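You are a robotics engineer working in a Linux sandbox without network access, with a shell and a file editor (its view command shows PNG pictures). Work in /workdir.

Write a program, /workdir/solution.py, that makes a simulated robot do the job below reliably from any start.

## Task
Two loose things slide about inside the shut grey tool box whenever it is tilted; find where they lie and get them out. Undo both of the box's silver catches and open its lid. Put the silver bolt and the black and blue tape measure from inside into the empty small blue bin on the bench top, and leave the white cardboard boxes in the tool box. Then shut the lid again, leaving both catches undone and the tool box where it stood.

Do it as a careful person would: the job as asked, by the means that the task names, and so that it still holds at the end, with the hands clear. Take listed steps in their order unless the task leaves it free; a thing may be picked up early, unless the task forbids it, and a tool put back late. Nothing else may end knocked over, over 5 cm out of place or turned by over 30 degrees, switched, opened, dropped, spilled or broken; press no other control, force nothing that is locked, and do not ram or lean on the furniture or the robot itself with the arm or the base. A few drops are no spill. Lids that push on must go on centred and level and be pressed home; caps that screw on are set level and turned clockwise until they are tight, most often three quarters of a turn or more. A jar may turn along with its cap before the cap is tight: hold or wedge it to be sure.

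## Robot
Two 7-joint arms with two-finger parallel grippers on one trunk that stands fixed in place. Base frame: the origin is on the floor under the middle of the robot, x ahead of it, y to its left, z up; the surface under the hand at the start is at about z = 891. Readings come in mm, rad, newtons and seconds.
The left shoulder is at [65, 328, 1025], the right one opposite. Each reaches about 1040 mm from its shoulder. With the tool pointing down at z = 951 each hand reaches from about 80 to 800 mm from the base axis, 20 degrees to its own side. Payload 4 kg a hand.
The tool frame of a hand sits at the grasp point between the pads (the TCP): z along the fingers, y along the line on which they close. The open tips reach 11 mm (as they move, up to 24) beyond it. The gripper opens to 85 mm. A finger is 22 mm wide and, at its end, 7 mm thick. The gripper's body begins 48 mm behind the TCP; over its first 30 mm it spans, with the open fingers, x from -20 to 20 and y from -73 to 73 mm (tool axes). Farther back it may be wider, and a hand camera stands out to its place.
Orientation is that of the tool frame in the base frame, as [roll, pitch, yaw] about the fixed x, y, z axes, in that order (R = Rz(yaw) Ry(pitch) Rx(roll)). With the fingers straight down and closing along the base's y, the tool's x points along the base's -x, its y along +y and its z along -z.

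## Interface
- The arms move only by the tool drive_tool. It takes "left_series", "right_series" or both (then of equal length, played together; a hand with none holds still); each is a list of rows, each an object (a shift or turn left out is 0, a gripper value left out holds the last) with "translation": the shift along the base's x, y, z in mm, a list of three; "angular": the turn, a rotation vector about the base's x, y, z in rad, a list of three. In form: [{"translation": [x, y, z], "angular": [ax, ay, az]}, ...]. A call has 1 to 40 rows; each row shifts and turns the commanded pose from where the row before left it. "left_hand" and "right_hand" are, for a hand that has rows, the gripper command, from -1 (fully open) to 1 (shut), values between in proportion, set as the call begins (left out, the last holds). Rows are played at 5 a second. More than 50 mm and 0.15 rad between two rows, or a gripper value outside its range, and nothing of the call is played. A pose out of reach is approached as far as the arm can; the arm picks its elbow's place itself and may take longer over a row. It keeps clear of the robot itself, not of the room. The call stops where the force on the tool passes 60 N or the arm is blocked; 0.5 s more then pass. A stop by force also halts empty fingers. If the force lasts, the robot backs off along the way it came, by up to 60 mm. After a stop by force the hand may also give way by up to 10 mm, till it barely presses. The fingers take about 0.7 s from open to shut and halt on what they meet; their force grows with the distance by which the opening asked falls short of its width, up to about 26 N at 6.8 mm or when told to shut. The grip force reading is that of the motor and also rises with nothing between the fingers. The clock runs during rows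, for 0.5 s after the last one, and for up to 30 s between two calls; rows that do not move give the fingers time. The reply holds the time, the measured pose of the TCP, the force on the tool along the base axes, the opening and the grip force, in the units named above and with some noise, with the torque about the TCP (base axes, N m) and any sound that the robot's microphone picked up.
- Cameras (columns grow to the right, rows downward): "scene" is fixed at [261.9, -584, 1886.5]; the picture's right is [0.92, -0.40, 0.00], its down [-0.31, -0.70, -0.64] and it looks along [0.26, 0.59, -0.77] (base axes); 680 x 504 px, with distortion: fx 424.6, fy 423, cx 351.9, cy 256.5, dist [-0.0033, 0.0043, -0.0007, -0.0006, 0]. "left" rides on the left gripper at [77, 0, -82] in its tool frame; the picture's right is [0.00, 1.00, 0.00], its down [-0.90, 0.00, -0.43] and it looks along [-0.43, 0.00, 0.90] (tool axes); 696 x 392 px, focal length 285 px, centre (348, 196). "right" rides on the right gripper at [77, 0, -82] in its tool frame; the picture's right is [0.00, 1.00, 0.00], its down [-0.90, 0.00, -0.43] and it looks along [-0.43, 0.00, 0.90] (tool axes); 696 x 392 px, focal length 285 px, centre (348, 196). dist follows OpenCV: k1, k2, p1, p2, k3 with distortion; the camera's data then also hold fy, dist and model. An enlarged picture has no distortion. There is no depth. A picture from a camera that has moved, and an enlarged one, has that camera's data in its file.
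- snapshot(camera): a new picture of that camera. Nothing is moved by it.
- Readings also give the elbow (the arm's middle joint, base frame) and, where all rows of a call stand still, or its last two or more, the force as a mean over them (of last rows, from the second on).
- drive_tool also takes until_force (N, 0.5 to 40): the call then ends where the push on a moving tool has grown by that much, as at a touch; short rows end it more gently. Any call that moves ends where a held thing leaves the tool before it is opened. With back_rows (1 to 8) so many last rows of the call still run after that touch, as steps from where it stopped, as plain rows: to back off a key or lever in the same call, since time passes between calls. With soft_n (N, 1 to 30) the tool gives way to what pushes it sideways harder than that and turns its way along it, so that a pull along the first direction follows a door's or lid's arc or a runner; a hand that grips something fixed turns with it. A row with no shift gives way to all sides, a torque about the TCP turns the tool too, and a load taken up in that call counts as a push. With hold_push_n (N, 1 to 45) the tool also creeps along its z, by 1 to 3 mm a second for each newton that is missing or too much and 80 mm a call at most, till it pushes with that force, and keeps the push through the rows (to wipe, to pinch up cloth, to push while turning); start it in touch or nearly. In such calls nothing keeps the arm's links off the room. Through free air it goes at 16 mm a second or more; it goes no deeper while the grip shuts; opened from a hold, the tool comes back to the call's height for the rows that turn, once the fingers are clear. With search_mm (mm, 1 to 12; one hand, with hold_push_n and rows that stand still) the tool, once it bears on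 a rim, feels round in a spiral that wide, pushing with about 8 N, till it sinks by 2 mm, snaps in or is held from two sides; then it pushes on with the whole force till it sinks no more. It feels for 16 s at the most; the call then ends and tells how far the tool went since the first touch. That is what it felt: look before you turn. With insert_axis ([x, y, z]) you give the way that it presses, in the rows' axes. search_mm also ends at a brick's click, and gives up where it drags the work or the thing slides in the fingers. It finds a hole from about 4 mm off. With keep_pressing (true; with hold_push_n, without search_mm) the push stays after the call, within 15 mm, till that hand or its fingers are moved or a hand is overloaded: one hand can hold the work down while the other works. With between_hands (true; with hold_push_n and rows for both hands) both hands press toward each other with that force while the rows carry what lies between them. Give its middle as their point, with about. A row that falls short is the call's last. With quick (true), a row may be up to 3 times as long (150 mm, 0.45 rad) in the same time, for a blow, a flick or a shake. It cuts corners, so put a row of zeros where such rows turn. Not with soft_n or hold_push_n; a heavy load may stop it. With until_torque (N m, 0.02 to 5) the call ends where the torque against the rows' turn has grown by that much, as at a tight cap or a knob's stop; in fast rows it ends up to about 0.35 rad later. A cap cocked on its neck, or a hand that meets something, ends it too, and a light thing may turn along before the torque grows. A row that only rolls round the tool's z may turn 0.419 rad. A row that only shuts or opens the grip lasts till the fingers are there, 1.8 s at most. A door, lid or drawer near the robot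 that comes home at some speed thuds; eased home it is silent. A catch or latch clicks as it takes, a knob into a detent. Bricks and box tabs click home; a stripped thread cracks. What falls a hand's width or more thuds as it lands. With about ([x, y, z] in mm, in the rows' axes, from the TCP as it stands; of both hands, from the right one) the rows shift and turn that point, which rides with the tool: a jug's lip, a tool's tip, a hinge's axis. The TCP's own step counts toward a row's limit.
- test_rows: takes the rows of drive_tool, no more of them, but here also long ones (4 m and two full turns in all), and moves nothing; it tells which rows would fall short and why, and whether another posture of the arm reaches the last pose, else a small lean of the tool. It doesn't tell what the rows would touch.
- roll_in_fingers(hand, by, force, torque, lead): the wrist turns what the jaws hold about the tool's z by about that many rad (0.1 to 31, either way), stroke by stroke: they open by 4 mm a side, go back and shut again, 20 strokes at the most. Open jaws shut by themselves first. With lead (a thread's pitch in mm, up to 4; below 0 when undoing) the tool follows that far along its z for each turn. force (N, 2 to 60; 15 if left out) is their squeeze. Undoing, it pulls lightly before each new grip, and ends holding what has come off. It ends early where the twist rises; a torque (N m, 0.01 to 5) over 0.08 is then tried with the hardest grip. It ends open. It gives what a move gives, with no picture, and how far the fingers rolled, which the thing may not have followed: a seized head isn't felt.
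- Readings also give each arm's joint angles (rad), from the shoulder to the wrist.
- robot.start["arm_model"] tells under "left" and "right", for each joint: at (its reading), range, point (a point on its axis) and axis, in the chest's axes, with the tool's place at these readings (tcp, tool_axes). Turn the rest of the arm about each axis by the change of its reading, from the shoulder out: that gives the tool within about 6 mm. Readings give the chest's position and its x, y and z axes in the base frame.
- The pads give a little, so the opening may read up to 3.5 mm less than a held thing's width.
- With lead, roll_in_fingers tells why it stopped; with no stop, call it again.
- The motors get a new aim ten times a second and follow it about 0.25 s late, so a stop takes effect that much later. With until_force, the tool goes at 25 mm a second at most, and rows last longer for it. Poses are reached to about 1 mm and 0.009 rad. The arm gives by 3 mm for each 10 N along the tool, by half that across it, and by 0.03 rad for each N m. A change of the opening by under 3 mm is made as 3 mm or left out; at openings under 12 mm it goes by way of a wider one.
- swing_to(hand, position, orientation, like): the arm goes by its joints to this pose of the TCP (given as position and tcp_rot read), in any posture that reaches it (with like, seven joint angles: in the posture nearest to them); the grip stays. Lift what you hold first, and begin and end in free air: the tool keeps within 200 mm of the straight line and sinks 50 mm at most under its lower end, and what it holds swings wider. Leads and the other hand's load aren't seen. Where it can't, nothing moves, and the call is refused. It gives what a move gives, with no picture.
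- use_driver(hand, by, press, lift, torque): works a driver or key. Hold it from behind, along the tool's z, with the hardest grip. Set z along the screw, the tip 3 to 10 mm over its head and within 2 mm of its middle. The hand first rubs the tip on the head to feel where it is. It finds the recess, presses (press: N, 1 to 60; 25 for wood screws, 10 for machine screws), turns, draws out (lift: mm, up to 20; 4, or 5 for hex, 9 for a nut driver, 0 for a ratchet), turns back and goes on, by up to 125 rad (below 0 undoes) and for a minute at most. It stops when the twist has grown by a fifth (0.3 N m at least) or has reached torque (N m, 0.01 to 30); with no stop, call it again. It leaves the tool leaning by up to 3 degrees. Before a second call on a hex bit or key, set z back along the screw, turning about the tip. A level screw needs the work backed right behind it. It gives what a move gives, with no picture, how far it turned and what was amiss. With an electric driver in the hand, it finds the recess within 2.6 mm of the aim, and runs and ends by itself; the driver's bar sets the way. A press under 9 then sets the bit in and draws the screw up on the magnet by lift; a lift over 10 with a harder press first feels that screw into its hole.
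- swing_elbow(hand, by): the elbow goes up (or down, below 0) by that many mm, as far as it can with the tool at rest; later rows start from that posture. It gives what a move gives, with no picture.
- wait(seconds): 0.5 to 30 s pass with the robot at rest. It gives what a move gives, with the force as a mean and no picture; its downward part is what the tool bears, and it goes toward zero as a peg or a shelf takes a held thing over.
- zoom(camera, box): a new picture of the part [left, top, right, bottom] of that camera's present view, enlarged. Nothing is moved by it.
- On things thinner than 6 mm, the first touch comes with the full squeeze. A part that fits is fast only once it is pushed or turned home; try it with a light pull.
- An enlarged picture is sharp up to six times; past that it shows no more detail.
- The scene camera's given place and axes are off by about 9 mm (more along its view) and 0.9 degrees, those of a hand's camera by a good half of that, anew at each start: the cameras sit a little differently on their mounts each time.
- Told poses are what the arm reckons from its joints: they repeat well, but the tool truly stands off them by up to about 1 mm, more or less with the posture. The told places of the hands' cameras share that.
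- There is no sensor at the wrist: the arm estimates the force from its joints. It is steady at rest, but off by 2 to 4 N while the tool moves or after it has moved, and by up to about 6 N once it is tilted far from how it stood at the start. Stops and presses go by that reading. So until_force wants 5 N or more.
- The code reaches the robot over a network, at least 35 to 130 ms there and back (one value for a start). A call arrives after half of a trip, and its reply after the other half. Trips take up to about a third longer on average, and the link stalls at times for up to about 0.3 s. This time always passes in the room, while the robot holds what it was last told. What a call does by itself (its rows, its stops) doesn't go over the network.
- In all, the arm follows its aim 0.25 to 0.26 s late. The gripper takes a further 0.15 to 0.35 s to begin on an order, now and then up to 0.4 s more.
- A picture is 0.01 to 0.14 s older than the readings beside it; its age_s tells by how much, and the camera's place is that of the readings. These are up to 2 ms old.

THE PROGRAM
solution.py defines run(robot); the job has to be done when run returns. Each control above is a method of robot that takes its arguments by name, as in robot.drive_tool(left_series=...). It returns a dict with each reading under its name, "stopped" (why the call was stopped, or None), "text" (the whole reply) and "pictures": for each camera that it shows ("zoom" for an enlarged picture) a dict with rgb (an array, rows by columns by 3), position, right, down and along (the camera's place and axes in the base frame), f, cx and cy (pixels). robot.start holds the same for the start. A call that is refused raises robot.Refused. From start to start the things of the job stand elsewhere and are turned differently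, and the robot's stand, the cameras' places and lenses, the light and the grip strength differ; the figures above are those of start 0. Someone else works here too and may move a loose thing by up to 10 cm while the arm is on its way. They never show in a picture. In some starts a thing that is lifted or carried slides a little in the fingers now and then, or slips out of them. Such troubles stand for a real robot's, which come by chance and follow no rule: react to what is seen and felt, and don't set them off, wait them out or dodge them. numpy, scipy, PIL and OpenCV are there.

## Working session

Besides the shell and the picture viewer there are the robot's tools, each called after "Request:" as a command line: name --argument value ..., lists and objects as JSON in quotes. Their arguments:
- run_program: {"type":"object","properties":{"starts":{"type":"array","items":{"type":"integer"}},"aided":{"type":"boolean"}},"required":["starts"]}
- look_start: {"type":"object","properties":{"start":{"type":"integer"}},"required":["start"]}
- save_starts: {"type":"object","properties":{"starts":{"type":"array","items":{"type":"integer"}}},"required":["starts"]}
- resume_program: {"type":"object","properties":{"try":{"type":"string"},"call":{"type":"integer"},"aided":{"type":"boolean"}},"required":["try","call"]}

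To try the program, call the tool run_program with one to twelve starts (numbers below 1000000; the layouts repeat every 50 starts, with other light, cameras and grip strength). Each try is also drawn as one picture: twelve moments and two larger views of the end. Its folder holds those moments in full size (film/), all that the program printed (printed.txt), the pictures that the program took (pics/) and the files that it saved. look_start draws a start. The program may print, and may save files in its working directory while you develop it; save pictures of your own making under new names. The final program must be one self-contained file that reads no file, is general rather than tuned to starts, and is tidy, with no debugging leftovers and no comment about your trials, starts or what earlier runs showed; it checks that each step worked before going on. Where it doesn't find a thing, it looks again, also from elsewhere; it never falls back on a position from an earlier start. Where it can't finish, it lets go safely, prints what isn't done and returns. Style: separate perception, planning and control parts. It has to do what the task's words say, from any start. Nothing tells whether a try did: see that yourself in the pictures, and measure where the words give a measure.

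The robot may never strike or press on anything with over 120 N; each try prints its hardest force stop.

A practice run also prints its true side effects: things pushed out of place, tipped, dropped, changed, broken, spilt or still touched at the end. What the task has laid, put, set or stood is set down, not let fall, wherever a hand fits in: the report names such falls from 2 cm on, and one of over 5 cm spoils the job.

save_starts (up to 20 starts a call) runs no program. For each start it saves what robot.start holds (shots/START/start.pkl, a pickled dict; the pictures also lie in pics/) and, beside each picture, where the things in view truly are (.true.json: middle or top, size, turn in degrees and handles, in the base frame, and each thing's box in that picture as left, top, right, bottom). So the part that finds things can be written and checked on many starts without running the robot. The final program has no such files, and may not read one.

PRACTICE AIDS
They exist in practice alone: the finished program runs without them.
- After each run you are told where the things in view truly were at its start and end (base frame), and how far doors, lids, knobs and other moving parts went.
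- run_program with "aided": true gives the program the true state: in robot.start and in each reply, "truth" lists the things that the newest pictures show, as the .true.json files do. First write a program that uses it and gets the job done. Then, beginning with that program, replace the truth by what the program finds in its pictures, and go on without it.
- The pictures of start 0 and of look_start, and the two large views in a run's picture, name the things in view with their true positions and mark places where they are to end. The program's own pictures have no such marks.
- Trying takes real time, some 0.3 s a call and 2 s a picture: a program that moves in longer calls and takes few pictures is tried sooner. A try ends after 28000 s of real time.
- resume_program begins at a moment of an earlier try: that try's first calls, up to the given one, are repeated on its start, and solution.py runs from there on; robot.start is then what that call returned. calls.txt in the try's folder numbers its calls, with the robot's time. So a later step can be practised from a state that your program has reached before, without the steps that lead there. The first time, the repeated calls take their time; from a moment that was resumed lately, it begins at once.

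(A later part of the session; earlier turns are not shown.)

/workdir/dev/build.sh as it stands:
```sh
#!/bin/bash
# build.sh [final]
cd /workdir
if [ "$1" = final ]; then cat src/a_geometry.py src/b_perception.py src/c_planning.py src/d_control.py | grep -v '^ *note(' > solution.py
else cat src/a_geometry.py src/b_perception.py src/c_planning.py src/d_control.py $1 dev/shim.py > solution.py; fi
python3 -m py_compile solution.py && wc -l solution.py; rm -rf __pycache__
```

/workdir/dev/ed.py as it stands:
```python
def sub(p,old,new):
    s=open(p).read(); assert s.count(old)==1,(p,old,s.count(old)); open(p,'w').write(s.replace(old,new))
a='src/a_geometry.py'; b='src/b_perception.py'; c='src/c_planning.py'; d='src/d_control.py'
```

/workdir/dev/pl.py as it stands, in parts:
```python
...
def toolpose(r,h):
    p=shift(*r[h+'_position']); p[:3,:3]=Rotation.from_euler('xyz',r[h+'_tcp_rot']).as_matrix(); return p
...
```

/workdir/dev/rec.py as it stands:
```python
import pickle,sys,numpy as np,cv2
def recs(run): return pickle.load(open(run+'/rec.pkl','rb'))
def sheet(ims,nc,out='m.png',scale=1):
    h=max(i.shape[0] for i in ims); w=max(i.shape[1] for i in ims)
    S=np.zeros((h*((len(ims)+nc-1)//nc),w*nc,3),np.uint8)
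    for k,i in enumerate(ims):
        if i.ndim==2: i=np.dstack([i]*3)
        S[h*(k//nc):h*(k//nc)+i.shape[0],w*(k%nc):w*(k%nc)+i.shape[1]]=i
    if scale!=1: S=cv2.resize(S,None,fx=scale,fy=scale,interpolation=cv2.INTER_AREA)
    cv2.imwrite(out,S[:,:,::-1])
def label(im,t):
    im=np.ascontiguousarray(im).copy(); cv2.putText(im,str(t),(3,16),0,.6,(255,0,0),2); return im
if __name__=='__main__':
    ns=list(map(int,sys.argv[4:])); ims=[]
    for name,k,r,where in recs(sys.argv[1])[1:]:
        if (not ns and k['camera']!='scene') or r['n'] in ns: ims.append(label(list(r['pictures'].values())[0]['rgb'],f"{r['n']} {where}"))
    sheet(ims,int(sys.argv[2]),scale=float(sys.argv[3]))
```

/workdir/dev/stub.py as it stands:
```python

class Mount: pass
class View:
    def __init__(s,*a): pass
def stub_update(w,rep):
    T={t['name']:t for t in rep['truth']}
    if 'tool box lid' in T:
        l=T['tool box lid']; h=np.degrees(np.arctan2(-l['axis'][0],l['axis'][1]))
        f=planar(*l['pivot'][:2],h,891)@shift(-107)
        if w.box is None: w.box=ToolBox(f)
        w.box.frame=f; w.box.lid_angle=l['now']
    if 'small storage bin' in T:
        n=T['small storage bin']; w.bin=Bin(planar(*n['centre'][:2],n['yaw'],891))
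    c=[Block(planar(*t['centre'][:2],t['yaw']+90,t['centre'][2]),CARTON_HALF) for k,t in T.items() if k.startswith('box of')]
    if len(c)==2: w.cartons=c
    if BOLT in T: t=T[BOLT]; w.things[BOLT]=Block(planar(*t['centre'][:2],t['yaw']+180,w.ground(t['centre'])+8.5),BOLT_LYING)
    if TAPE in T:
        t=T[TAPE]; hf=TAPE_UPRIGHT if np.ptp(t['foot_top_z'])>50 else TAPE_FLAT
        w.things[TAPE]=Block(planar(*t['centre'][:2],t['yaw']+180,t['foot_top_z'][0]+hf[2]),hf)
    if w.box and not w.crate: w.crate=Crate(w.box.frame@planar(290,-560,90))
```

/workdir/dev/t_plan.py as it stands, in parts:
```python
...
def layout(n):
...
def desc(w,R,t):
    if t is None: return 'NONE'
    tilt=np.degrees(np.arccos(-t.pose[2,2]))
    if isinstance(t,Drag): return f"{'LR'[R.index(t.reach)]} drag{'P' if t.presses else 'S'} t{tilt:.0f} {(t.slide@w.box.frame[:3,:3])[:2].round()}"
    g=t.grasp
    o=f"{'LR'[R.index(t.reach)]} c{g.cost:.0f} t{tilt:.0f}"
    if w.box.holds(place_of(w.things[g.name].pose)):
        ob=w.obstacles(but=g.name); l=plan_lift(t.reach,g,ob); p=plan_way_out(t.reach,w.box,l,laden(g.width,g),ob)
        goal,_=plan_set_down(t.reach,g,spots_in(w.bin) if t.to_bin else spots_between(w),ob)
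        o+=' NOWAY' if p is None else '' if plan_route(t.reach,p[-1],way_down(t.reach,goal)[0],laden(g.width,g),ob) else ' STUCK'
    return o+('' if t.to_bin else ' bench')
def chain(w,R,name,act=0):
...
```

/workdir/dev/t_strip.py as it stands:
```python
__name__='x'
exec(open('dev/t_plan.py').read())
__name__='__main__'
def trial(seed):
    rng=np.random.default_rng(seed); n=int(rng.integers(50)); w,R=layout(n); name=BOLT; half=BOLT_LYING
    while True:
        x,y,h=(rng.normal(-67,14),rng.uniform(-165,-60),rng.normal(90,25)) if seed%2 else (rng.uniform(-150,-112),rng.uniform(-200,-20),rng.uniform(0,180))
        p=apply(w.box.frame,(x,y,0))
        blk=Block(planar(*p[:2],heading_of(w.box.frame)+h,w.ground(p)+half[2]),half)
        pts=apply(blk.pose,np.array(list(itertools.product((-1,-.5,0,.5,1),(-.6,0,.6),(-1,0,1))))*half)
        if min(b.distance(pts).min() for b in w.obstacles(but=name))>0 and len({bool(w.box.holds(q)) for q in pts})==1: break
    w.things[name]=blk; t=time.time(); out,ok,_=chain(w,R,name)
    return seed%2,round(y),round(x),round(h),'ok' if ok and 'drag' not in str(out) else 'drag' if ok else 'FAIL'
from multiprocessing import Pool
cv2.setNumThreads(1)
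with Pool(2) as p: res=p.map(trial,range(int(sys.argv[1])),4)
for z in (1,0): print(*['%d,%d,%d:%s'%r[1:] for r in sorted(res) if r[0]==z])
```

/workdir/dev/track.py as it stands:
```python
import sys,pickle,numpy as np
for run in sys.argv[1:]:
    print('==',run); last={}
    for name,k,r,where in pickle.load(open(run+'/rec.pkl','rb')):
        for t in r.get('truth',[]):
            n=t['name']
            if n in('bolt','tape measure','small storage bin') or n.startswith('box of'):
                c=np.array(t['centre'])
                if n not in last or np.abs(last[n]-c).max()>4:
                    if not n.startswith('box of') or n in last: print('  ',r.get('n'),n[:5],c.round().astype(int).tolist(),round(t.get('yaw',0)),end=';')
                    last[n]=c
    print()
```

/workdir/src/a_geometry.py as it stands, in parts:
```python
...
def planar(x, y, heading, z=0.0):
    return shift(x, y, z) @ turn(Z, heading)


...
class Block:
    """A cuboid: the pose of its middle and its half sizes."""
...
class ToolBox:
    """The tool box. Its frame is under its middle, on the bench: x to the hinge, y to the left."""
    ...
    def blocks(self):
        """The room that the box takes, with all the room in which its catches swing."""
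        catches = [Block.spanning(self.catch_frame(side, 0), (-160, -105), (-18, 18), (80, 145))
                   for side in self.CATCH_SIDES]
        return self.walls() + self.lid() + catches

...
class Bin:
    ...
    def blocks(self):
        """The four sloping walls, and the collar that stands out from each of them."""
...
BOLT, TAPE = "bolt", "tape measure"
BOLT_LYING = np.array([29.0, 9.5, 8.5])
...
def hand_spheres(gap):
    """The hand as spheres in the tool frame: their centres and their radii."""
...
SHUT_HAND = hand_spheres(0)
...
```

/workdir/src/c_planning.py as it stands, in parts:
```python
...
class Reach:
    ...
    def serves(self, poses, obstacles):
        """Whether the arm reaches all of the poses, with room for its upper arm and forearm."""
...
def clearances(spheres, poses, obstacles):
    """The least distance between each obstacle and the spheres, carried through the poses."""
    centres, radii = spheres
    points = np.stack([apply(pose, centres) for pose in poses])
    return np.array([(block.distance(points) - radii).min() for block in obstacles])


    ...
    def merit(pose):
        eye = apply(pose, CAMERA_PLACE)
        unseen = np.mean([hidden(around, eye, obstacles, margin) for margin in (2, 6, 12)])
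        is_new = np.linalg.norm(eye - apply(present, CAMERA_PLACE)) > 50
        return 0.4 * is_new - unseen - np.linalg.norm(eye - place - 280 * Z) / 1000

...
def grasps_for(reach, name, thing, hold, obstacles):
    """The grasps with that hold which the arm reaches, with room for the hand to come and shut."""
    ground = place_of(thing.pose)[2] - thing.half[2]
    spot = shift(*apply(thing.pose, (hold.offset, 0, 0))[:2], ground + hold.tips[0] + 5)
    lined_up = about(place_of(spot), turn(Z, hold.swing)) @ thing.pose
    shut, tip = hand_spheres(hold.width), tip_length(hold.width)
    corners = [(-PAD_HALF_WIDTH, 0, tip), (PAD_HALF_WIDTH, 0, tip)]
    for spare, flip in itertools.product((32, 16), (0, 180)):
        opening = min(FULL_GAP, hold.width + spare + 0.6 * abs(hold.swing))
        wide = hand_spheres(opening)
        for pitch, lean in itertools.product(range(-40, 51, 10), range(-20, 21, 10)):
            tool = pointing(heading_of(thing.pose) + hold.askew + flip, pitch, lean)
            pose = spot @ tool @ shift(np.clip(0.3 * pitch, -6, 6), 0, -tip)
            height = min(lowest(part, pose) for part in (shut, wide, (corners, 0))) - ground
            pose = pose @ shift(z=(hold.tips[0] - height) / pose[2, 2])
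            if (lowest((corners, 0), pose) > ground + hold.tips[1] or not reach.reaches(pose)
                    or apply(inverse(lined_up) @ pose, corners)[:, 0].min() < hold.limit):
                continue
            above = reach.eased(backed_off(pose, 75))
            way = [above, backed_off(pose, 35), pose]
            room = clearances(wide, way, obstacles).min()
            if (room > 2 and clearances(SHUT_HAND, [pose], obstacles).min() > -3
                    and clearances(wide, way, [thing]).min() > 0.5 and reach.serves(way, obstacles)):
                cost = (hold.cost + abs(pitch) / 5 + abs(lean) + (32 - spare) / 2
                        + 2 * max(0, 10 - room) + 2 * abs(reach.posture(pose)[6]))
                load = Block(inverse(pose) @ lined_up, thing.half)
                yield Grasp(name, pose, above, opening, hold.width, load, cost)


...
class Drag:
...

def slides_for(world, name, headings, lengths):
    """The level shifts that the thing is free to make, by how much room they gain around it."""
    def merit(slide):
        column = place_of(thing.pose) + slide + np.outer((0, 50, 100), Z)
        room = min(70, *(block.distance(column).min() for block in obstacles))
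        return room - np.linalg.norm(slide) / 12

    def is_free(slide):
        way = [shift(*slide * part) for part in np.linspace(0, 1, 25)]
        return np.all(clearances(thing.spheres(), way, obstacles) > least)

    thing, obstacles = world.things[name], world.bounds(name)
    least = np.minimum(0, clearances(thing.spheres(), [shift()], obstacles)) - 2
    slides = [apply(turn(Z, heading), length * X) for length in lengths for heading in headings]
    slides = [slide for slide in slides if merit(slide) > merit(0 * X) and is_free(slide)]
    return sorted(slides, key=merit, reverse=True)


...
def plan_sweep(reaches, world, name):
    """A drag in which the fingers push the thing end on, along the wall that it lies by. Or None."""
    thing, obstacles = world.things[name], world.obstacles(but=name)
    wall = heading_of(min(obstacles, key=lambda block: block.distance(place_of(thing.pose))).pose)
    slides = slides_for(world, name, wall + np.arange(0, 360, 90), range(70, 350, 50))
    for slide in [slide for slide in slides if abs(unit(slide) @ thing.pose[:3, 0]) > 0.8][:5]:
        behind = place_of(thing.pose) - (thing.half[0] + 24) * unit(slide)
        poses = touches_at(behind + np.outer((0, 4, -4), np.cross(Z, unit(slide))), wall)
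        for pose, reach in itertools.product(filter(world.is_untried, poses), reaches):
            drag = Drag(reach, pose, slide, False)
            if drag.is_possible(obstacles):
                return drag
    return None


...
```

```bash
cd /workdir && python3 - <<'E'
exec(open('dev/ed.py').read())
sub(c,'''        wide = hand_spheres(opening)
''','''        wide, *shutting = map(hand_spheres, np.linspace(opening, 0, 6))
''')
sub(c,'''            if (room > 2 and clearances(SHUT_HAND, [pose], obstacles).min() > -3
                    and clearances(wide, way, [thing]).min() > 0.5 and reach.serves(way, obstacles)):
''','''            if (room > 2 and clearances(wide, way, [thing]).min() > 0.5 and reach.serves(way, obstacles)
                    and all(clearances(hand, [pose], obstacles).min() > -1 for hand in shutting)):
''')
E
cat > /tmp/q.py <<'E'
__name__='x'
exec(open('dev/t_plan.py').read())
for n,x,y,h in ((29,650,-284,-85),(11,452,-204,-32),(18,415,-82,25)):
    w,R=layout(n); w.things[BOLT]=Block(planar(x,y,h,899.5),BOLT_LYING); t=time.time(); print(chain(w,R,BOLT),time.time()-t)
E
export OMP_NUM_THREADS=1 OPENBLAS_NUM_THREADS=1; python3 /tmp/q.py; time python3 dev/t_plan.py | sed 's/##/\n/g' | awk '{printf "%s;", $0}' | cut -c1-3000;  time python3 dev/t_strip.py 40
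```

```text
(['L dragP t41 [-65. 113.]', 'R c4 t10'], True, 1) 9.749282360076904
(['L dragP t36 [69. 58.]', 'L c7 t30'], True, 0) 12.779172658920288
(['R dragP t41 [-16.  89.]', 'L c4 t0'], True, 0) 11.936796426773071
0  L c7 t20 | R c10 t30 5s ; 1  L c7 t20 | R c10 t40 6s ; 2  L c2 t0 | L c5 t10 4s ; 3  L c2 t0 | L c5 t10 4s ; 4  L c2 t0 | L c5 t10 3s ; 5  L c3 t0 | L c3 t0 4s ; 6  L c5 t10 bench > R c2 t0 | R c10 t30 9s ; 7  L c2 t0 | L c5 t10 4s ; 8  R c16 t10 | R c6 t20 4s ; 9  L c3 t0 | L c3 t0 4s ; 10  L c7 t20 | R c10 t30 7s ; 11  L c7 t20 | L c6 t20 7s ; 12  L c5 t10 | R c6 t20 5s ; 13  L c3 t0 | L c5 t10 4s ; 14  L c3 t0 | L c5 t10 4s ; 15  L c3 t0 | L c5 t10 5s ; 16  L c7 t20 | L c5 t10 5s ; 17  L c2 t0 | L c3 t0 4s ; 18  L c2 t0 | L c5 t10 3s ; 19  L c7 t20 | R c8 t20 6s ; 20  L c6 t20 bench > R c5 t20 | L c6 t20 bench > R c7 t20 8s ; 21  L c5 t10 | L c5 t10 5s ; 22  L c7 t20 | R c10 t40 6s ; 23  L c5 t10 | R c10 t30 5s ; 24  L c3 t0 | L c5 t10 4s ; 25  L c2 t0 | L c5 t10 4s ; 26  L c2 t0 | L c5 t10 4s ; 27  L c3 t0 | L c3 t0 4s ; 28  L c5 t10 | L c5 t10 4s ; 29  L c3 t0 bench > R c2 t0 | R c10 t40 7s ; 30  L c3 t0 | L c5 t10 4s ; 31  L c5 t10 | L c5 t10 4s ; 32  L c3 t0 | L c5 t10 5s ; 33  L c5 t10 | R c10 t30 5s ; 34  L c5 t10 | R c10 t30 5s ; 35  L c3 t0 | L c5 t10 4s ; 36  L c3 t0 | L c3 t0 4s ; 37  R c2 t0 | R c8 t20 5s ; 38  L c2 t0 | L c5 t10 4s ; 39  L c7 t20 | R c10 t30 7s ; 40  L c2 t0 | L c5 t10 3s ; 41  L c5 t10 | R c10 t30 5s ; 42  L c7 t20 | R c10 t30 6s ; 43  L c7 t20 | R c8 t20 6s ; 44  L c2 t0 | L c5 t10 4s ; 45  L c7 t20 | R c10 t30 5s ; 46  L c2 t0 | L c5 t10 4s ; 47  L c2 t0 | L c5 t10 4s ; 48  L c7 t20 | R c10 t40 6s ; 49  L c3 t0 | L c5 t10 4s ; ;
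-158,-73,106:drag -152,-56,63:drag -151,-64,32:FAIL -151,-63,68:FAIL -150,-55,57:drag -142,-67,33:FAIL -136,-53,75:drag -129,-56,67:drag -120,-73,40:ok -111,-86,101:drag -110,-66,86:ok -106,-62,58:ok -102,-64,106:ok -102,-48,77:drag -94,-63,66:drag -84,-63,68:drag -70,-75,91:drag -69,-67,105:ok -67,-56,108:ok -62,-68,70:ok
-193,-140,3:ok -188,-141,128:ok -184,-142,118:ok -183,-134,63:ok -183,-134,107:ok -178,-132,94:drag -159,-137,121:ok -141,-148,158:ok -134,-137,67:ok -132,-128,58:ok -130,-117,79:drag -97,-135,91:ok -74,-136,155:ok -70,-141,114:ok -67,-138,163:ok -53,-139,17:ok -51,-142,27:ok -44,-143,180:ok -43,-143,98:ok -39,-135,73:ok
real	2m1.325s
user	3m55.801s
sys	0m0.239s

real	3m29.192s
user	6m33.397s
sys	0m0.245s
```

```bash
cd /workdir && export OMP_NUM_THREADS=1 OPENBLAS_NUM_THREADS=1; mkdir -p /tmp/oldrun && cd /tmp/oldrun && ln -sfn /workdir/dev dev && ln -sfn /workdir/shots shots && ln -sfn /workdir/old/src_032 src && sed -i "s/if t.presses else/if getattr(t,'presses',1) else/" /workdir/dev/t_plan.py && time python3 dev/t_strip.py 40
```

```text
-158,-73,106:drag -152,-56,63:FAIL -151,-64,32:drag -151,-63,68:drag -150,-55,57:FAIL -142,-67,33:drag -136,-53,75:FAIL -129,-56,67:drag -120,-73,40:ok -111,-86,101:drag -110,-66,86:ok -106,-62,58:ok -102,-64,106:ok -102,-48,77:ok -94,-63,66:ok -84,-63,68:ok -70,-75,91:drag -69,-67,105:ok -67,-56,108:ok -62,-68,70:ok
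-193,-140,3:ok -188,-141,128:ok -184,-142,118:ok -183,-134,63:ok -183,-134,107:ok -178,-132,94:ok -159,-137,121:ok -141,-148,158:ok -134,-137,67:ok -132,-128,58:ok -130,-117,79:drag -97,-135,91:ok -74,-136,155:ok -70,-141,114:ok -67,-138,163:ok -53,-139,17:ok -51,-142,27:ok -44,-143,180:ok -43,-143,98:ok -39,-135,73:ok
real	2m57.385s
user	5m17.774s
sys	0m0.274s
```

```bash
cd /workdir && cat > /tmp/q.py <<'E'
exec(open('dev/pl.py').read())
for run,n,h,p in (('033_start661',109,'left',[477.4,78.2,915.8]),('034_start649',111,'right',[477.8, 77.4, 916.0]),('028_start640',98,'right',[465.9,84.7,917.3])):
    r=[r for _,k,r,w in recs('runs/'+run) if r.get('n')==n][0]
    P=toolpose(r,h); P[:3,3]=p
    box=ToolBox(planar(600,150 if '640' in run else 250,0,891),105)
    print([clearances(hand_spheres(g),[P],box.blocks()).min().round(1) for g in np.linspace(78,0,6)])
E
python3 /tmp/q.py
```

```text
[np.float64(1.3), np.float64(-4.9), np.float64(-6.3), np.float64(-7.8), np.float64(-5.3), np.float64(-4.3)]
[np.float64(4.2), np.float64(-4.4), np.float64(-7.9), np.float64(-7.8), np.float64(-5.6), np.float64(-4.4)]
[np.float64(4.6), np.float64(2.7), np.float64(1.8), np.float64(1.9), np.float64(2.8), np.float64(4.6)]
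```

```bash
cd /workdir && python3 - <<'E'
exec(open('dev/ed.py').read())
sub(c,'.min() > -1 for hand in shutting','.min() > -3 for hand in shutting')
sub(c,'''def slides_for(world, name, headings, lengths):
    """The level shifts that the thing is free to make, by how much room they gain around it."""''','''def slides_for(world, name, headings, lengths, gain=-np.inf):
    """The level shifts that the thing is free to make, by how much room they gain around it."""''')
sub(c,'if merit(slide) > merit(0 * X) and is_free(slide)]','if merit(slide) > merit(0 * X) + gain and is_free(slide)]')
sub(c,'range(70, 350, 50))','range(70, 350, 50), gain=0)')
sub(c,'np.outer((0, 4, -4)','np.outer((0, 6, -6)')
E
export OMP_NUM_THREADS=1 OPENBLAS_NUM_THREADS=1; python3 dev/t_strip.py 40; dev/build.sh; cp -r src old/src_035
```

```text
-158,-73,106:drag -152,-56,63:drag -151,-64,32:drag -151,-63,68:drag -150,-55,57:drag -142,-67,33:drag -136,-53,75:drag -129,-56,67:drag -120,-73,40:ok -111,-86,101:drag -110,-66,86:ok -106,-62,58:ok -102,-64,106:ok -102,-48,77:drag -94,-63,66:ok -84,-63,68:drag -70,-75,91:drag -69,-67,105:ok -67,-56,108:ok -62,-68,70:ok
-193,-140,3:ok -188,-141,128:ok -184,-142,118:ok -183,-134,63:ok -183,-134,107:ok -178,-132,94:ok -159,-137,121:ok -141,-148,158:ok -134,-137,67:ok -132,-128,58:ok -130,-117,79:drag -97,-135,91:ok -74,-136,155:ok -70,-141,114:ok -67,-138,163:ok -53,-139,17:ok -51,-142,27:ok -44,-143,180:ok -43,-143,98:ok -39,-135,73:ok
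2008 solution.py
```

Request:
run_program --starts '[679,680,681,682,683,684,685,686,687,688,689,690]' --aided true

```text
start 679: the program ran to its end; ended at 382 s after 175 calls; force stops 0; side effects: none; picture: runs/035_start679/film.png
truly, at the start (base frame, mm): left tool box catch middle [534.0, 310.0, 1009.0], turned to 0.0 degrees (shut 0.0, open 80.0); right tool box catch middle [534.0, 90.0, 1009.0], turned to 0.0 degrees (shut 0.0, open 80.0); tool box lid middle [648.0, 200.0, 1057.0], turned to -0.0 degrees (shut 0.0, open 105.0); small storage bin middle [474.0, -432.0, 966.0], turned -175.0 degrees; tool box middle [653.0, 200.0, 954.0], turned -90.0 degrees
truly, at the end (base frame, mm): left tool box catch middle [519.0, 310.0, 979.0], turned to 80.0 degrees (shut 0.0, open 80.0); right tool box catch middle [519.0, 90.0, 979.0], turned to 80.0 degrees (shut 0.0, open 80.0); tool box lid middle [648.0, 200.0, 1057.0], turned to -0.0 degrees (shut 0.0, open 105.0); bolt middle [468.0, -388.0, 901.0], turned 119.0 degrees; small storage bin middle [474.0, -432.0, 966.0], turned -175.0 degrees; tape measure middle [474.0, -475.0, 928.0], turned 95.0 degrees
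truly, parts that move: left tool box catch turns from 0 (shut) to 80 (open) degrees: 0 at the start, 0 to 80 on the way, 80 at the end; right tool box catch turns from 0 (shut) to 80 (open) degrees: 0 at the start, 0 to 80 on the way, 80 at the end; tool box lid turns from 0 (shut) to 105 (open) degrees: -0 at the start, -0 to 105 on the way, -0 at the end
While trying to put the bolt into the bin: the bolt slipped out of the fingers.
All steps are done. The tool box stands 2 mm and 0 degrees from where it stood.

start 680: the program ran to its end; ended at 293 s after 155 calls; force stops 0; side effects: none; picture: runs/035_start680/film.png
truly, at the start (base frame, mm): left tool box catch middle [534.0, 310.0, 1009.0], turned to 0.0 degrees (shut 0.0, open 80.0); right tool box catch middle [534.0, 90.0, 1009.0], turned to 0.0 degrees (shut 0.0, open 80.0); tool box lid middle [648.0, 200.0, 1057.0], turned to -0.0 degrees (shut 0.0, open 105.0); small storage bin middle [450.0, -260.0, 966.0], turned -165.0 degrees; tool box middle [653.0, 200.0, 954.0], turned -90.0 degrees
truly, at the end (base frame, mm): left tool box catch middle [517.0, 309.0, 979.0], turned to 80.0 degrees (shut 0.0, open 80.0); right tool box catch middle [519.0, 89.0, 979.0], turned to 80.0 degrees (shut 0.0, open 80.0); tool box lid middle [646.0, 199.0, 1057.0], turned to -0.0 degrees (shut 0.0, open 105.0); bolt middle [443.0, -227.0, 904.0], turned -77.0 degrees; small storage bin middle [450.0, -260.0, 966.0], turned -165.0 degrees; tape measure middle [463.0, -306.0, 928.0], turned -75.0 degrees
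truly, parts that move: left tool box catch turns from 0 (shut) to 80 (open) degrees: 0 at the start, 0 to 80 on the way, 80 at the end; right tool box catch turns from 0 (shut) to 80 (open) degrees: 0 at the start, 0 to 80 on the way, 80 at the end; tool box lid turns from 0 (shut) to 105 (open) degrees: -0 at the start, -0 to 105 on the way, -0 at the end
While trying to put the tape measure into the bin: the tape measure slipped out of the fingers.
All steps are done. The tool box stands 3 mm and 0 degrees from where it stood.

start 681: the program ran to its end; ended at 262 s after 138 calls; force stops 0; side effects: none; picture: runs/035_start681/film.png
truly, at the start (base frame, mm): left tool box catch middle [484.0, 310.0, 1009.0], turned to 0.0 degrees (shut 0.0, open 80.0); right tool box catch middle [484.0, 90.0, 1009.0], turned to 0.0 degrees (shut 0.0, open 80.0); tool box lid middle [598.0, 200.0, 1057.0], turned to -0.0 degrees (shut 0.0, open 105.0); small storage bin middle [400.0, -312.0, 966.0], turned -2.0 degrees; tool box middle [603.0, 200.0, 954.0], turned -90.0 degrees
truly, at the end (base frame, mm): left tool box catch middle [469.0, 310.0, 979.0], turned to 80.0 degrees (shut 0.0, open 80.0); right tool box catch middle [469.0, 90.0, 979.0], turned to 80.0 degrees (shut 0.0, open 80.0); tool box lid middle [598.0, 200.0, 1057.0], turned to -0.0 degrees (shut 0.0, open 105.0); small storage bin middle [400.0, -312.0, 966.0], turned -2.0 degrees; tape measure middle [399.0, -361.0, 928.0], turned -92.0 degrees
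truly, parts that move: left tool box catch turns from 0 (shut) to 80 (open) degrees: 0 at the start, 0 to 80 on the way, 80 at the end; right tool box catch turns from 0 (shut) to 80 (open) degrees: 0 at the start, 0 to 80 on the way, 80 at the end; tool box lid turns from 0 (shut) to 105 (open) degrees: -0 at the start, -0 to 105 on the way, -0 at the end
All steps are done. The tool box stands 2 mm and 0 degrees from where it stood.

start 682: the program ran to its end; ended at 272 s after 138 calls; force stops 0; side effects: none; picture: runs/035_start682/film.png
truly, at the start (base frame, mm): left tool box catch middle [534.0, 360.0, 1009.0], turned to 0.0 degrees (shut 0.0, open 80.0); right tool box catch middle [534.0, 140.0, 1009.0], turned to 0.0 degrees (shut 0.0, open 80.0); tool box lid middle [648.0, 250.0, 1057.0], turned to -0.0 degrees (shut 0.0, open 105.0); small storage bin middle [478.0, -219.0, 966.0], turned 11.0 degrees; tool box middle [653.0, 250.0, 954.0], turned -90.0 degrees
truly, at the end (base frame, mm): left tool box catch middle [519.0, 359.0, 979.0], turned to 80.0 degrees (shut 0.0, open 80.0); right tool box catch middle [520.0, 139.0, 979.0], turned to 80.0 degrees (shut 0.0, open 80.0); tool box lid middle [648.0, 249.0, 1057.0], turned to -0.0 degrees (shut 0.0, open 105.0); bolt middle [474.0, -183.0, 904.0], turned -81.0 degrees; small storage bin middle [478.0, -219.0, 966.0], turned 10.0 degrees; tape measure middle [485.0, -266.0, 928.0], turned -79.0 degrees
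truly, parts that move: left tool box catch turns from 0 (shut) to 80 (open) degrees: 0 at the start, 0 to 80 on the way, 80 at the end; right tool box catch turns from 0 (shut) to 80 (open) degrees: 0 at the start, 0 to 80 on the way, 80 at the end; tool box lid turns from 0 (shut) to 105 (open) degrees: -0 at the start, -0 to 105 on the way, -0 at the end
All steps are done. The tool box stands 4 mm and 0 degrees from where it stood.

start 683: the program ran to its end; ended at 313 s after 151 calls; force stops 0; side effects: none; picture: runs/035_start683/film.png
truly, at the start (base frame, mm): left tool box catch middle [534.0, 260.0, 1009.0], turned to 0.0 degrees (shut 0.0, open 80.0); right tool box catch middle [534.0, 40.0, 1009.0], turned to 0.0 degrees (shut 0.0, open 80.0); tool box lid middle [648.0, 150.0, 1057.0], turned to -0.0 degrees (shut 0.0, open 105.0); small storage bin middle [490.0, -285.0, 966.0], turned 176.0 degrees; tool box middle [653.0, 150.0, 954.0], turned -90.0 degrees
truly, at the end (base frame, mm): left tool box catch middle [519.0, 260.0, 979.0], turned to 80.0 degrees (shut 0.0, open 80.0); right tool box catch middle [519.0, 40.0, 979.0], turned to 80.0 degrees (shut 0.0, open 80.0); tool box lid middle [647.0, 150.0, 1057.0], turned to -0.0 degrees (shut 0.0, open 105.0); bolt middle [491.0, -254.0, 904.0], turned -96.0 degrees; small storage bin middle [490.0, -285.0, 966.0], turned 176.0 degrees; tape measure middle [486.0, -344.0, 928.0], turned 86.0 degrees
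truly, parts that move: left tool box catch turns from 0 (shut) to 80 (open) degrees: 0 at the start, 0 to 80 on the way, 80 at the end; right tool box catch turns from 0 (shut) to 80 (open) degrees: 0 at the start, 0 to 80 on the way, 80 at the end; tool box lid turns from 0 (shut) to 105 (open) degrees: -0 at the start, -0 to 105 on the way, -0 at the end
All steps are done. The tool box stands 1 mm and 0 degrees from where it stood.

start 684: the program ran to its end; ended at 293 s after 145 calls; force stops 0; side effects: none; picture: runs/035_start684/film.png
truly, at the start (base frame, mm): left tool box catch middle [484.0, 310.0, 1009.0], turned to 0.0 degrees (shut 0.0, open 80.0); right tool box catch middle [484.0, 90.0, 1009.0], turned to 0.0 degrees (shut 0.0, open 80.0); tool box lid middle [598.0, 200.0, 1057.0], turned to -0.0 degrees (shut 0.0, open 105.0); small storage bin middle [400.0, -335.0, 966.0], turned 0.0 degrees; tool box middle [603.0, 200.0, 954.0], turned -90.0 degrees
truly, at the end (base frame, mm): left tool box catch middle [469.0, 312.0, 979.0], turned to 80.0 degrees (shut 0.0, open 80.0); right tool box catch middle [467.0, 92.0, 979.0], turned to 80.0 degrees (shut 0.0, open 80.0); tool box lid middle [596.0, 201.0, 1057.0], turned to -0.0 degrees (shut 0.0, open 105.0); small storage bin middle [400.0, -335.0, 966.0], turned 0.0 degrees; tape measure middle [398.0, -395.0, 928.0], turned 110.0 degrees
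truly, parts that move: left tool box catch turns from 0 (shut) to 80 (open) degrees: 0 at the start, 0 to 80 on the way, 80 at the end; right tool box catch turns from 0 (shut) to 80 (open) degrees: 0 at the start, 0 to 80 on the way, 80 at the end; tool box lid turns from 0 (shut) to 105 (open) degrees: -0 at the start, -0 to 105 on the way, -0 at the end
All steps are done. The tool box stands 2 mm and 0 degrees from where it stood.

start 685: the program ran to its end; ended at 258 s after 138 calls; force stops 0; side effects: none; picture: runs/035_start685/film.png
truly, at the start (base frame, mm): left tool box catch middle [484.0, 360.0, 1009.0], turned to 0.0 degrees (shut 0.0, open 80.0); right tool box catch middle [484.0, 140.0, 1009.0], turned to 0.0 degrees (shut 0.0, open 80.0); tool box lid middle [598.0, 250.0, 1057.0], turned to -0.0 degrees (shut 0.0, open 105.0); small storage bin middle [425.0, -242.0, 966.0], turned 171.0 degrees
truly, at the end (base frame, mm): left tool box catch middle [469.0, 361.0, 979.0], turned to 80.0 degrees (shut 0.0, open 80.0); right tool box catch middle [468.0, 141.0, 979.0], turned to 80.0 degrees (shut 0.0, open 80.0); tool box lid middle [597.0, 250.0, 1057.0], turned to -0.0 degrees (shut 0.0, open 105.0); bolt middle [432.0, -197.0, 904.0], turned -101.0 degrees; small storage bin middle [425.0, -242.0, 966.0], turned 171.0 degrees; tape measure middle [418.0, -288.0, 928.0], turned -99.0 degrees
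truly, parts that move: left tool box catch turns from 0 (shut) to 80 (open) degrees: 0 at the start, 0 to 80 on the way, 80 at the end; right tool box catch turns from 0 (shut) to 80 (open) degrees: 0 at the start, 0 to 80 on the way, 80 at the end; tool box lid turns from 0 (shut) to 105 (open) degrees: -0 at the start, -0 to 105 on the way, -0 at the end
All steps are done. The tool box stands 1 mm and 0 degrees from where it stood.

start 686: the program ran to its end; ended at 270 s after 139 calls; force stops 0; side effects: none; picture: runs/035_start686/film.png
truly, at the start (base frame, mm): left tool box catch middle [484.0, 360.0, 1009.0], turned to 0.0 degrees (shut 0.0, open 80.0); right tool box catch middle [484.0, 140.0, 1009.0], turned to 0.0 degrees (shut 0.0, open 80.0); tool box lid middle [598.0, 250.0, 1057.0], turned to -0.0 degrees (shut 0.0, open 105.0); small storage bin middle [427.0, -126.0, 966.0], turned -8.0 degrees
truly, at the end (base frame, mm): left tool box catch middle [469.0, 360.0, 979.0], turned to 80.0 degrees (shut 0.0, open 80.0); right tool box catch middle [468.0, 140.0, 979.0], turned to 80.0 degrees (shut 0.0, open 80.0); tool box lid middle [597.0, 250.0, 1057.0], turned to -0.0 degrees (shut 0.0, open 105.0); bolt middle [432.0, -79.0, 904.0], turned -99.0 degrees; small storage bin middle [427.0, -126.0, 966.0], turned -8.0 degrees; tape measure middle [423.0, -169.0, 928.0], turned 62.0 degrees
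truly, parts that move: left tool box catch turns from 0 (shut) to 80 (open) degrees: 0 at the start, 0 to 80 on the way, 80 at the end; right tool box catch turns from 0 (shut) to 80 (open) degrees: 0 at the start, 0 to 80 on the way, 80 at the end; tool box lid turns from 0 (shut) to 105 (open) degrees: -0 at the start, -0 to 105 on the way, -0 at the end
All steps are done. The tool box stands 1 mm and 1 degrees from where it stood.

start 687: the program ran to its end; ended at 392 s after 172 calls; force stops 0; side effects: none; picture: runs/035_start687/film.png
truly, at the start (base frame, mm): left tool box catch middle [434.0, 260.0, 1009.0], turned to 0.0 degrees (shut 0.0, open 80.0); right tool box catch middle [434.0, 40.0, 1009.0], turned to 0.0 degrees (shut 0.0, open 80.0); tool box lid middle [548.0, 150.0, 1057.0], turned to -0.0 degrees (shut 0.0, open 105.0); small storage bin middle [336.0, -434.0, 966.0], turned 171.0 degrees; tool box middle [553.0, 150.0, 954.0], turned -90.0 degrees
truly, at the end (base frame, mm): left tool box catch middle [419.0, 259.0, 979.0], turned to 80.0 degrees (shut 0.0, open 80.0); right tool box catch middle [419.0, 39.0, 979.0], turned to 80.0 degrees (shut 0.0, open 80.0); tool box lid middle [547.0, 150.0, 1057.0], turned to -0.0 degrees (shut 0.0, open 105.0); small storage bin middle [336.0, -434.0, 966.0], turned 171.0 degrees; tape measure middle [329.0, -483.0, 928.0], turned 80.0 degrees
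truly, parts that move: left tool box catch turns from 0 (shut) to 80 (open) degrees: 0 at the start, 0 to 80 on the way, 80 at the end; right tool box catch turns from 0 (shut) to 80 (open) degrees: 0 at the start, 0 to 80 on the way, 80 at the end; tool box lid turns from 0 (shut) to 105 (open) degrees: -0 at the start, -0 to 105 on the way, -0 at the end
While trying to put the tape measure into the bin: the tape measure slipped out of the fingers.
All steps are done. The tool box stands 3 mm and 0 degrees from where it stood.

start 688: the program ran to its end; ended at 284 s after 151 calls; force stops 0; side effects: none; picture: runs/035_start688/film.png
truly, at the start (base frame, mm): left tool box catch middle [434.0, 310.0, 1009.0], turned to 0.0 degrees (shut 0.0, open 80.0); right tool box catch middle [434.0, 90.0, 1009.0], turned to 0.0 degrees (shut 0.0, open 80.0); tool box lid middle [548.0, 200.0, 1057.0], turned to -0.0 degrees (shut 0.0, open 105.0); small storage bin middle [327.0, -230.0, 966.0], turned -2.0 degrees; tool box middle [553.0, 200.0, 954.0], turned -90.0 degrees
truly, at the end (base frame, mm): left tool box catch middle [418.0, 309.0, 979.0], turned to 80.0 degrees (shut 0.0, open 80.0); right tool box catch middle [419.0, 89.0, 979.0], turned to 80.0 degrees (shut 0.0, open 80.0); tool box lid middle [547.0, 199.0, 1057.0], turned to -0.0 degrees (shut 0.0, open 105.0); bolt middle [327.0, -184.0, 904.0], turned -93.0 degrees; small storage bin middle [327.0, -230.0, 966.0], turned -2.0 degrees; tape measure middle [326.0, -264.0, 928.0], turned -91.0 degrees
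truly, parts that move: left tool box catch turns from 0 (shut) to 80 (open) degrees: 0 at the start, 0 to 80 on the way, 80 at the end; right tool box catch turns from 0 (shut) to 80 (open) degrees: 0 at the start, 0 to 80 on the way, 80 at the end; tool box lid turns from 0 (shut) to 105 (open) degrees: -0 at the start, -0 to 105 on the way, -0 at the end
All steps are done. The tool box stands 1 mm and 0 degrees from where it stood.

start 689: the program ran to its end; ended at 324 s after 152 calls; force stops 0; side effects: none; picture: runs/035_start689/film.png
truly, at the start (base frame, mm): left tool box catch middle [484.0, 310.0, 1009.0], turned to 0.0 degrees (shut 0.0, open 80.0); right tool box catch middle [484.0, 90.0, 1009.0], turned to 0.0 degrees (shut 0.0, open 80.0); tool box lid middle [598.0, 200.0, 1057.0], turned to -0.0 degrees (shut 0.0, open 105.0); small storage bin middle [425.0, -423.0, 966.0], turned 174.0 degrees; tool box middle [603.0, 200.0, 954.0], turned -90.0 degrees
truly, at the end (base frame, mm): left tool box catch middle [469.0, 312.0, 979.0], turned to 80.0 degrees (shut 0.0, open 80.0); right tool box catch middle [468.0, 92.0, 979.0], turned to 80.0 degrees (shut 0.0, open 80.0); tool box lid middle [597.0, 201.0, 1057.0], turned to -0.0 degrees (shut 0.0, open 105.0); bolt middle [420.0, -484.0, 904.0], turned -95.0 degrees; small storage bin middle [425.0, -423.0, 966.0], turned 174.0 degrees; tape measure middle [432.0, -381.0, 928.0], turned -97.0 degrees
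truly, parts that move: left tool box catch turns from 0 (shut) to 80 (open) degrees: 0 at the start, 0 to 80 on the way, 80 at the end; right tool box catch turns from 0 (shut) to 80 (open) degrees: 0 at the start, 0 to 80 on the way, 80 at the end; tool box lid turns from 0 (shut) to 105 (open) degrees: -0 at the start, -0 to 105 on the way, -0 at the end
All steps are done. The tool box stands 1 mm and 0 degrees from where it stood.

start 690: the program ran to its end; ended at 259 s after 139 calls; force stops 0; side effects: none; picture: runs/035_start690/film.png
truly, at the start (base frame, mm): left tool box catch middle [484.0, 260.0, 1009.0], turned to 0.0 degrees (shut 0.0, open 80.0); right tool box catch middle [484.0, 40.0, 1009.0], turned to 0.0 degrees (shut 0.0, open 80.0); tool box lid middle [598.0, 150.0, 1057.0], turned to -0.0 degrees (shut 0.0, open 105.0); small storage bin middle [431.0, -249.0, 966.0], turned -176.0 degrees; tool box middle [603.0, 150.0, 954.0], turned -90.0 degrees
truly, at the end (base frame, mm): left tool box catch middle [470.0, 259.0, 979.0], turned to 80.0 degrees (shut 0.0, open 80.0); right tool box catch middle [470.0, 39.0, 979.0], turned to 80.0 degrees (shut 0.0, open 80.0); tool box lid middle [598.0, 149.0, 1057.0], turned to -0.0 degrees (shut 0.0, open 105.0); bolt middle [429.0, -206.0, 904.0], turned -87.0 degrees; small storage bin middle [431.0, -249.0, 966.0], turned -176.0 degrees; tape measure middle [435.0, -297.0, 928.0], turned -85.0 degrees
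truly, parts that move: left tool box catch turns from 0 (shut) to 80 (open) degrees: 0 at the start, 0 to 80 on the way, 80 at the end; right tool box catch turns from 0 (shut) to 80 (open) degrees: 0 at the start, 0 to 80 on the way, 80 at the end; tool box lid turns from 0 (shut) to 105 (open) degrees: -0 at the start, -0 to 105 on the way, -0 at the end
All steps are done. The tool box stands 1 mm and 1 degrees from where it stood.
```

```bash
cd /workdir; python3 dev/track.py runs/035_start68{1,4,7} | cut -c1-520; dev/build.sh final; python3 - <<'E'
import ast,re,collections
s=open('solution.py').read(); t=ast.parse(s)
print(collections.Counter(min(len(l)//5*5,120) for l in s.split('\n') if len(l)>95))
for i,l in enumerate(s.split('\n'),1):
    if len(l)>104: print(i,len(l),l.strip()[:120])
names=collections.Counter(re.findall(r'[A-Za-z_]\w*',re.sub(r'"""[\s\S]*?"""|#.*','',s)))
defs=set()
for n in ast.walk(t):
    if isinstance(n,(ast.FunctionDef,ast.ClassDef)): defs.add(n.name)
    if isinstance(n,ast.Name) and isinstance(n.ctx,ast.Store): defs.add(n.id)
    if isinstance(n,ast.arg): defs.add(n.arg)
    if isinstance(n,ast.alias): defs.add(n.asname or n.name)
print([d for d in defs if names[d]<2])
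for f in ast.walk(t):
    if isinstance(f,ast.FunctionDef):
        loads={n.id for n in ast.walk(f) if isinstance(n,ast.Name) and isinstance(n.ctx,ast.Load)}
        st={n.id for n in ast.walk(f) if isinstance(n,ast.Name) and isinstance(n.ctx,ast.Store)}|{a.arg for a in f.args.args}
        u=st-loads-{'_','self'}
        if u: print(f.name,u)
E
grep -n -i -E "note\(|truth|open\(|trial|debug|TODO" solution.py; python3 -m pyflakes solution.py 2>&1 | head
```

```text
== runs/035_start681
   None small [400, -312, 966] -2;   60 bolt [600, 150, 904] -90;   60 tape  [600, 242, 928] -90;   80 bolt [399, -284, 1071] -93;   85 bolt [400, -281, 904] -94;   108 tape  [401, -363, 1095] -92;   113 tape  [399, -361, 928] -92;
== runs/035_start684
   None small [400, -335, 966] 0;   60 bolt [600, 150, 904] -90;   60 tape  [599, 241, 928] -90;   80 bolt [401, -305, 1071] -90;   85 bolt [400, -302, 904] -91;   112 tape  [402, -395, 1097] 110;   117 tape  [398, -395, 928] 110;
== runs/035_start687
   None small [336, -434, 966] 171;   60 bolt [550, 100, 904] -90;   60 tape  [549, 191, 928] -90;   83 bolt [345, -393, 1071] 100;   88 bolt [344, -393, 904] 100;   120 tape  [547, 172, 928] -91;   139 tape  [328, -482, 1093] 81;   144 tape  [329, -483, 928] 80;
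1961 solution.py
Counter({95: 88, 100: 47, 105: 9, 110: 1})
216 106 Block.spanning(frame, (-self.LIP, 4 - self.LIP), (-wall, wall), (-self.HEIGHT, 0))]
498 105 return cv2.morphologyEx(tone, cv2.MORPH_CLOSE, along) - cv2.morphologyEx(tone, cv2.MORPH_OPEN, along)
888 108 best = max((replace(box, lid_angle=angle) for angle in np.arange(0, box.LID_STOP + 2, 0.75)), key=merit)
1130 105 poses = [plan_view(reach, place, 280, heading, 14, obstacles, slant) for slant in [shift()] + slants]
1203 105 return [Hold(askew, 0, BOLT_SHANK, (height - 26, height - 20), 0) for askew in range(0, 180, 30)]
1301 106 grid = apply(world.box.frame, list(itertools.product(range(-400, 0, 20), range(-500, 500, 20), [40])))
1340 107 for to_bin, spots, detour in ((True, spots_in(world.bin), 0), (False, spots_between(world), stopover)):
1607 110 return plan(arm.aim, goal) or needed(plan(arm.aim, perch), reason) + needed(plan(perch, goal), reason)
1676 107 world.box, world.bin, world.crate = (survey_for(kind, views) for kind in (ToolBox, Bin, Crate))
1859 107 arm.follow([arm.aim] * 4 + [end], step=8.0, hold_push_n=self.TOUCH, insert_axis=[0, 0, -1])
['run']
767:        def misfit(trial):
768:            gaps = np.concatenate([m.misfit(*pair) for m, pair in zip(matches, sketch(trial))])
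769:            return np.r_[gaps / (1 + (6 * gaps / reach) ** 2) ** 0.4, 2 * trial / spread]
1761:    def is_open(self):
python3.13: No module named pyflakes
```

```bash
cd /workdir; for f in src/*.py; do awk -v f=${f:4:1} 'length>100 && $0 !~ /^ *note\(/ {print f":"FNR":"$0}' $f; done
```

```text
a:216:                       Block.spanning(frame, (-self.LIP, 4 - self.LIP), (-wall, wall), (-self.HEIGHT, 0))]
a:256:        return [block for part in (self.box, self.bin, self.crate) if part for block in part.blocks()]
a:259:        return self.fixtures() + self.cartons + [b for name, b in self.things.items() if name != but]
a:305:    knuckle = np.interp(gap, (10, 45, 85), (57, 61, 63)), np.interp(gap, (10, 45, 85), (-66, -73, -88))
a:331:    """The hand as convex bodies, each a set of points in the tool frame, with some room to spare."""
b:47:        return np.where(rays[..., 2:] > 5, rays[..., :2] / np.maximum(rays[..., 2:], 5), self.BEHIND)
b:62:    values = cv2.remap(image, np.float32(pixels.reshape(len(pixels), -1, 2)), None, cv2.INTER_LINEAR)
b:165:    return cv2.morphologyEx(tone, cv2.MORPH_CLOSE, along) - cv2.morphologyEx(tone, cv2.MORPH_OPEN, along)
b:233:    return search_box(views, plane, lid_angle) if kind is ToolBox else search_bin(views, plane, kind)
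b:297:                (black, mean_of(case + 3 * grown(case, -1)) - 0.7 * mean_of(grown(whole, 6) - whole)),
b:315:    """The pose of the bolt, shifted and reversed as need be to put its head where the view shows it."""
b:359:    return Block(shift(z=BOLT_UPRIGHT[2]) @ pose, BOLT_UPRIGHT) if score > 0.68 * strictness else None
b:379:    found = (find_bolt if name == BOLT else find_tape)(view, area, world.bounds(name), strictness=0.7)
b:561:    best = max((replace(box, lid_angle=angle) for angle in np.arange(0, box.LID_STOP + 2, 0.75)), key=merit)
b:571:                           [strokes((face, y, end - 25), (face, y, end), 1, 6) for y in (left, right)])
c:36:        shoulder = np.arccos(unit(wrist)[2]) - np.arccos((a * a + span * span - b * b) / (2 * a * span))
c:92:        """A pose high above the bench and close to the shoulder, from which the camera looks down."""
c:206:    for unroll, farther, tilt in itertools.product((0, 0.3, 0.6, 1), (0, 50, 110), (0, -12, 12, -24)):
c:227:    slants = [turn(apply(turn(Z, way), X), angle) for angle in (15, 30) for way in range(0, 360, 45)]
c:228:    poses = [plan_view(reach, place, 280, heading, 14, obstacles, slant) for slant in [shift()] + slants]
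c:301:        return [Hold(askew, 0, BOLT_SHANK, (height - 26, height - 20), 0) for askew in range(0, 180, 30)]
c:329:            if (room > 2 and clearances(wide, way, [thing]).min() > 0.5 and reach.serves(way, obstacles)
c:367:    """The best pose in which to set the held thing down on one of the spots, or None; and its cost."""
c:387:    """Places on the floor of the bin, with costs that keep the middle free for as long as possible."""
c:399:    grid = apply(world.box.frame, list(itertools.product(range(-400, 0, 20), range(-500, 500, 20), [40])))
c:402:                  + [[15 + cv2.pointPolygonTest(between, point[:2], True) for point in points]], axis=0)
c:403:    return [(planar(*points[i, :2], heading_of(world.box.frame) + heading, BENCH_TOP), 30 - room[i] / 4)
c:408:    """Where to look for a thing: at its last place, then all over the work place, near ones first."""
c:410:        (0, 0), (-65, -130), (-65, 130), (60, -130), (60, 130), (-115, -110), (-115, 0), (-115, 110),
c:438:    for to_bin, spots, detour in ((True, spots_in(world.bin), 0), (False, spots_between(world), stopover)):
c:498:    for tilt, point, roll in itertools.product(tilts, points, sorted(range(-180, 180, 30), key=abs)):
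c:511:    touches = list(itertools.islice((touch for touch in touches if touch.is_possible(obstacles)), 12))
c:518:    """A drag in which the fingers push the thing end on, along the wall that it lies by. Or None."""
d:136:        return [Step("find the tool box and the bin", lambda: self.box_at_first, self.survey, tries=2),
d:168:        return plan(arm.aim, goal) or needed(plan(arm.aim, perch), reason) + needed(plan(perch, goal), reason)
d:211:        return min(self.arms, key=lambda arm: max(800, arm.reach.span_to(place)) - (arm is self.active))
d:220:        return self.look_from(arm, plan_view(arm.reach, target, distance, heading, pitch, obstacles))
d:237:            world.box, world.bin, world.crate = (survey_for(kind, views) for kind in (ToolBox, Bin, Crate))
d:287:        to be, two looks from different sides have to agree, since a glare can pass for it in one."""
d:291:            thing = find_thing(self.look_from(arm, pose), world, name, world.area_around(place, 115))
d:341:        self.world.box = needed(track(self.world.box, arm.look()), "the tool box is not where it was")
d:381:            self.swing_part(lambda box: plan_lid(arm.reach, box, end), ToolBox.TAB_WIDTH, self.lead_lid)
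d:390:        """Takes a thing a stage nearer to the bin, after a close look by the arm that is to do it."""
d:393:            arms = {arm.reach: arm for arm in sorted(self.arms, key=lambda arm: arm is not self.active)}
d:420:                arm.follow([arm.aim] * 4 + [end], step=8.0, hold_push_n=self.TOUCH, insert_axis=[0, 0, -1])
d:427:        """If the thing cannot be made out from just above, it is looked at again from the viewpoint."""
d:449:            path += plan_way_out(arm.reach, world.box, path[0], laden(arm.gap, grasp), obstacles) or []
```

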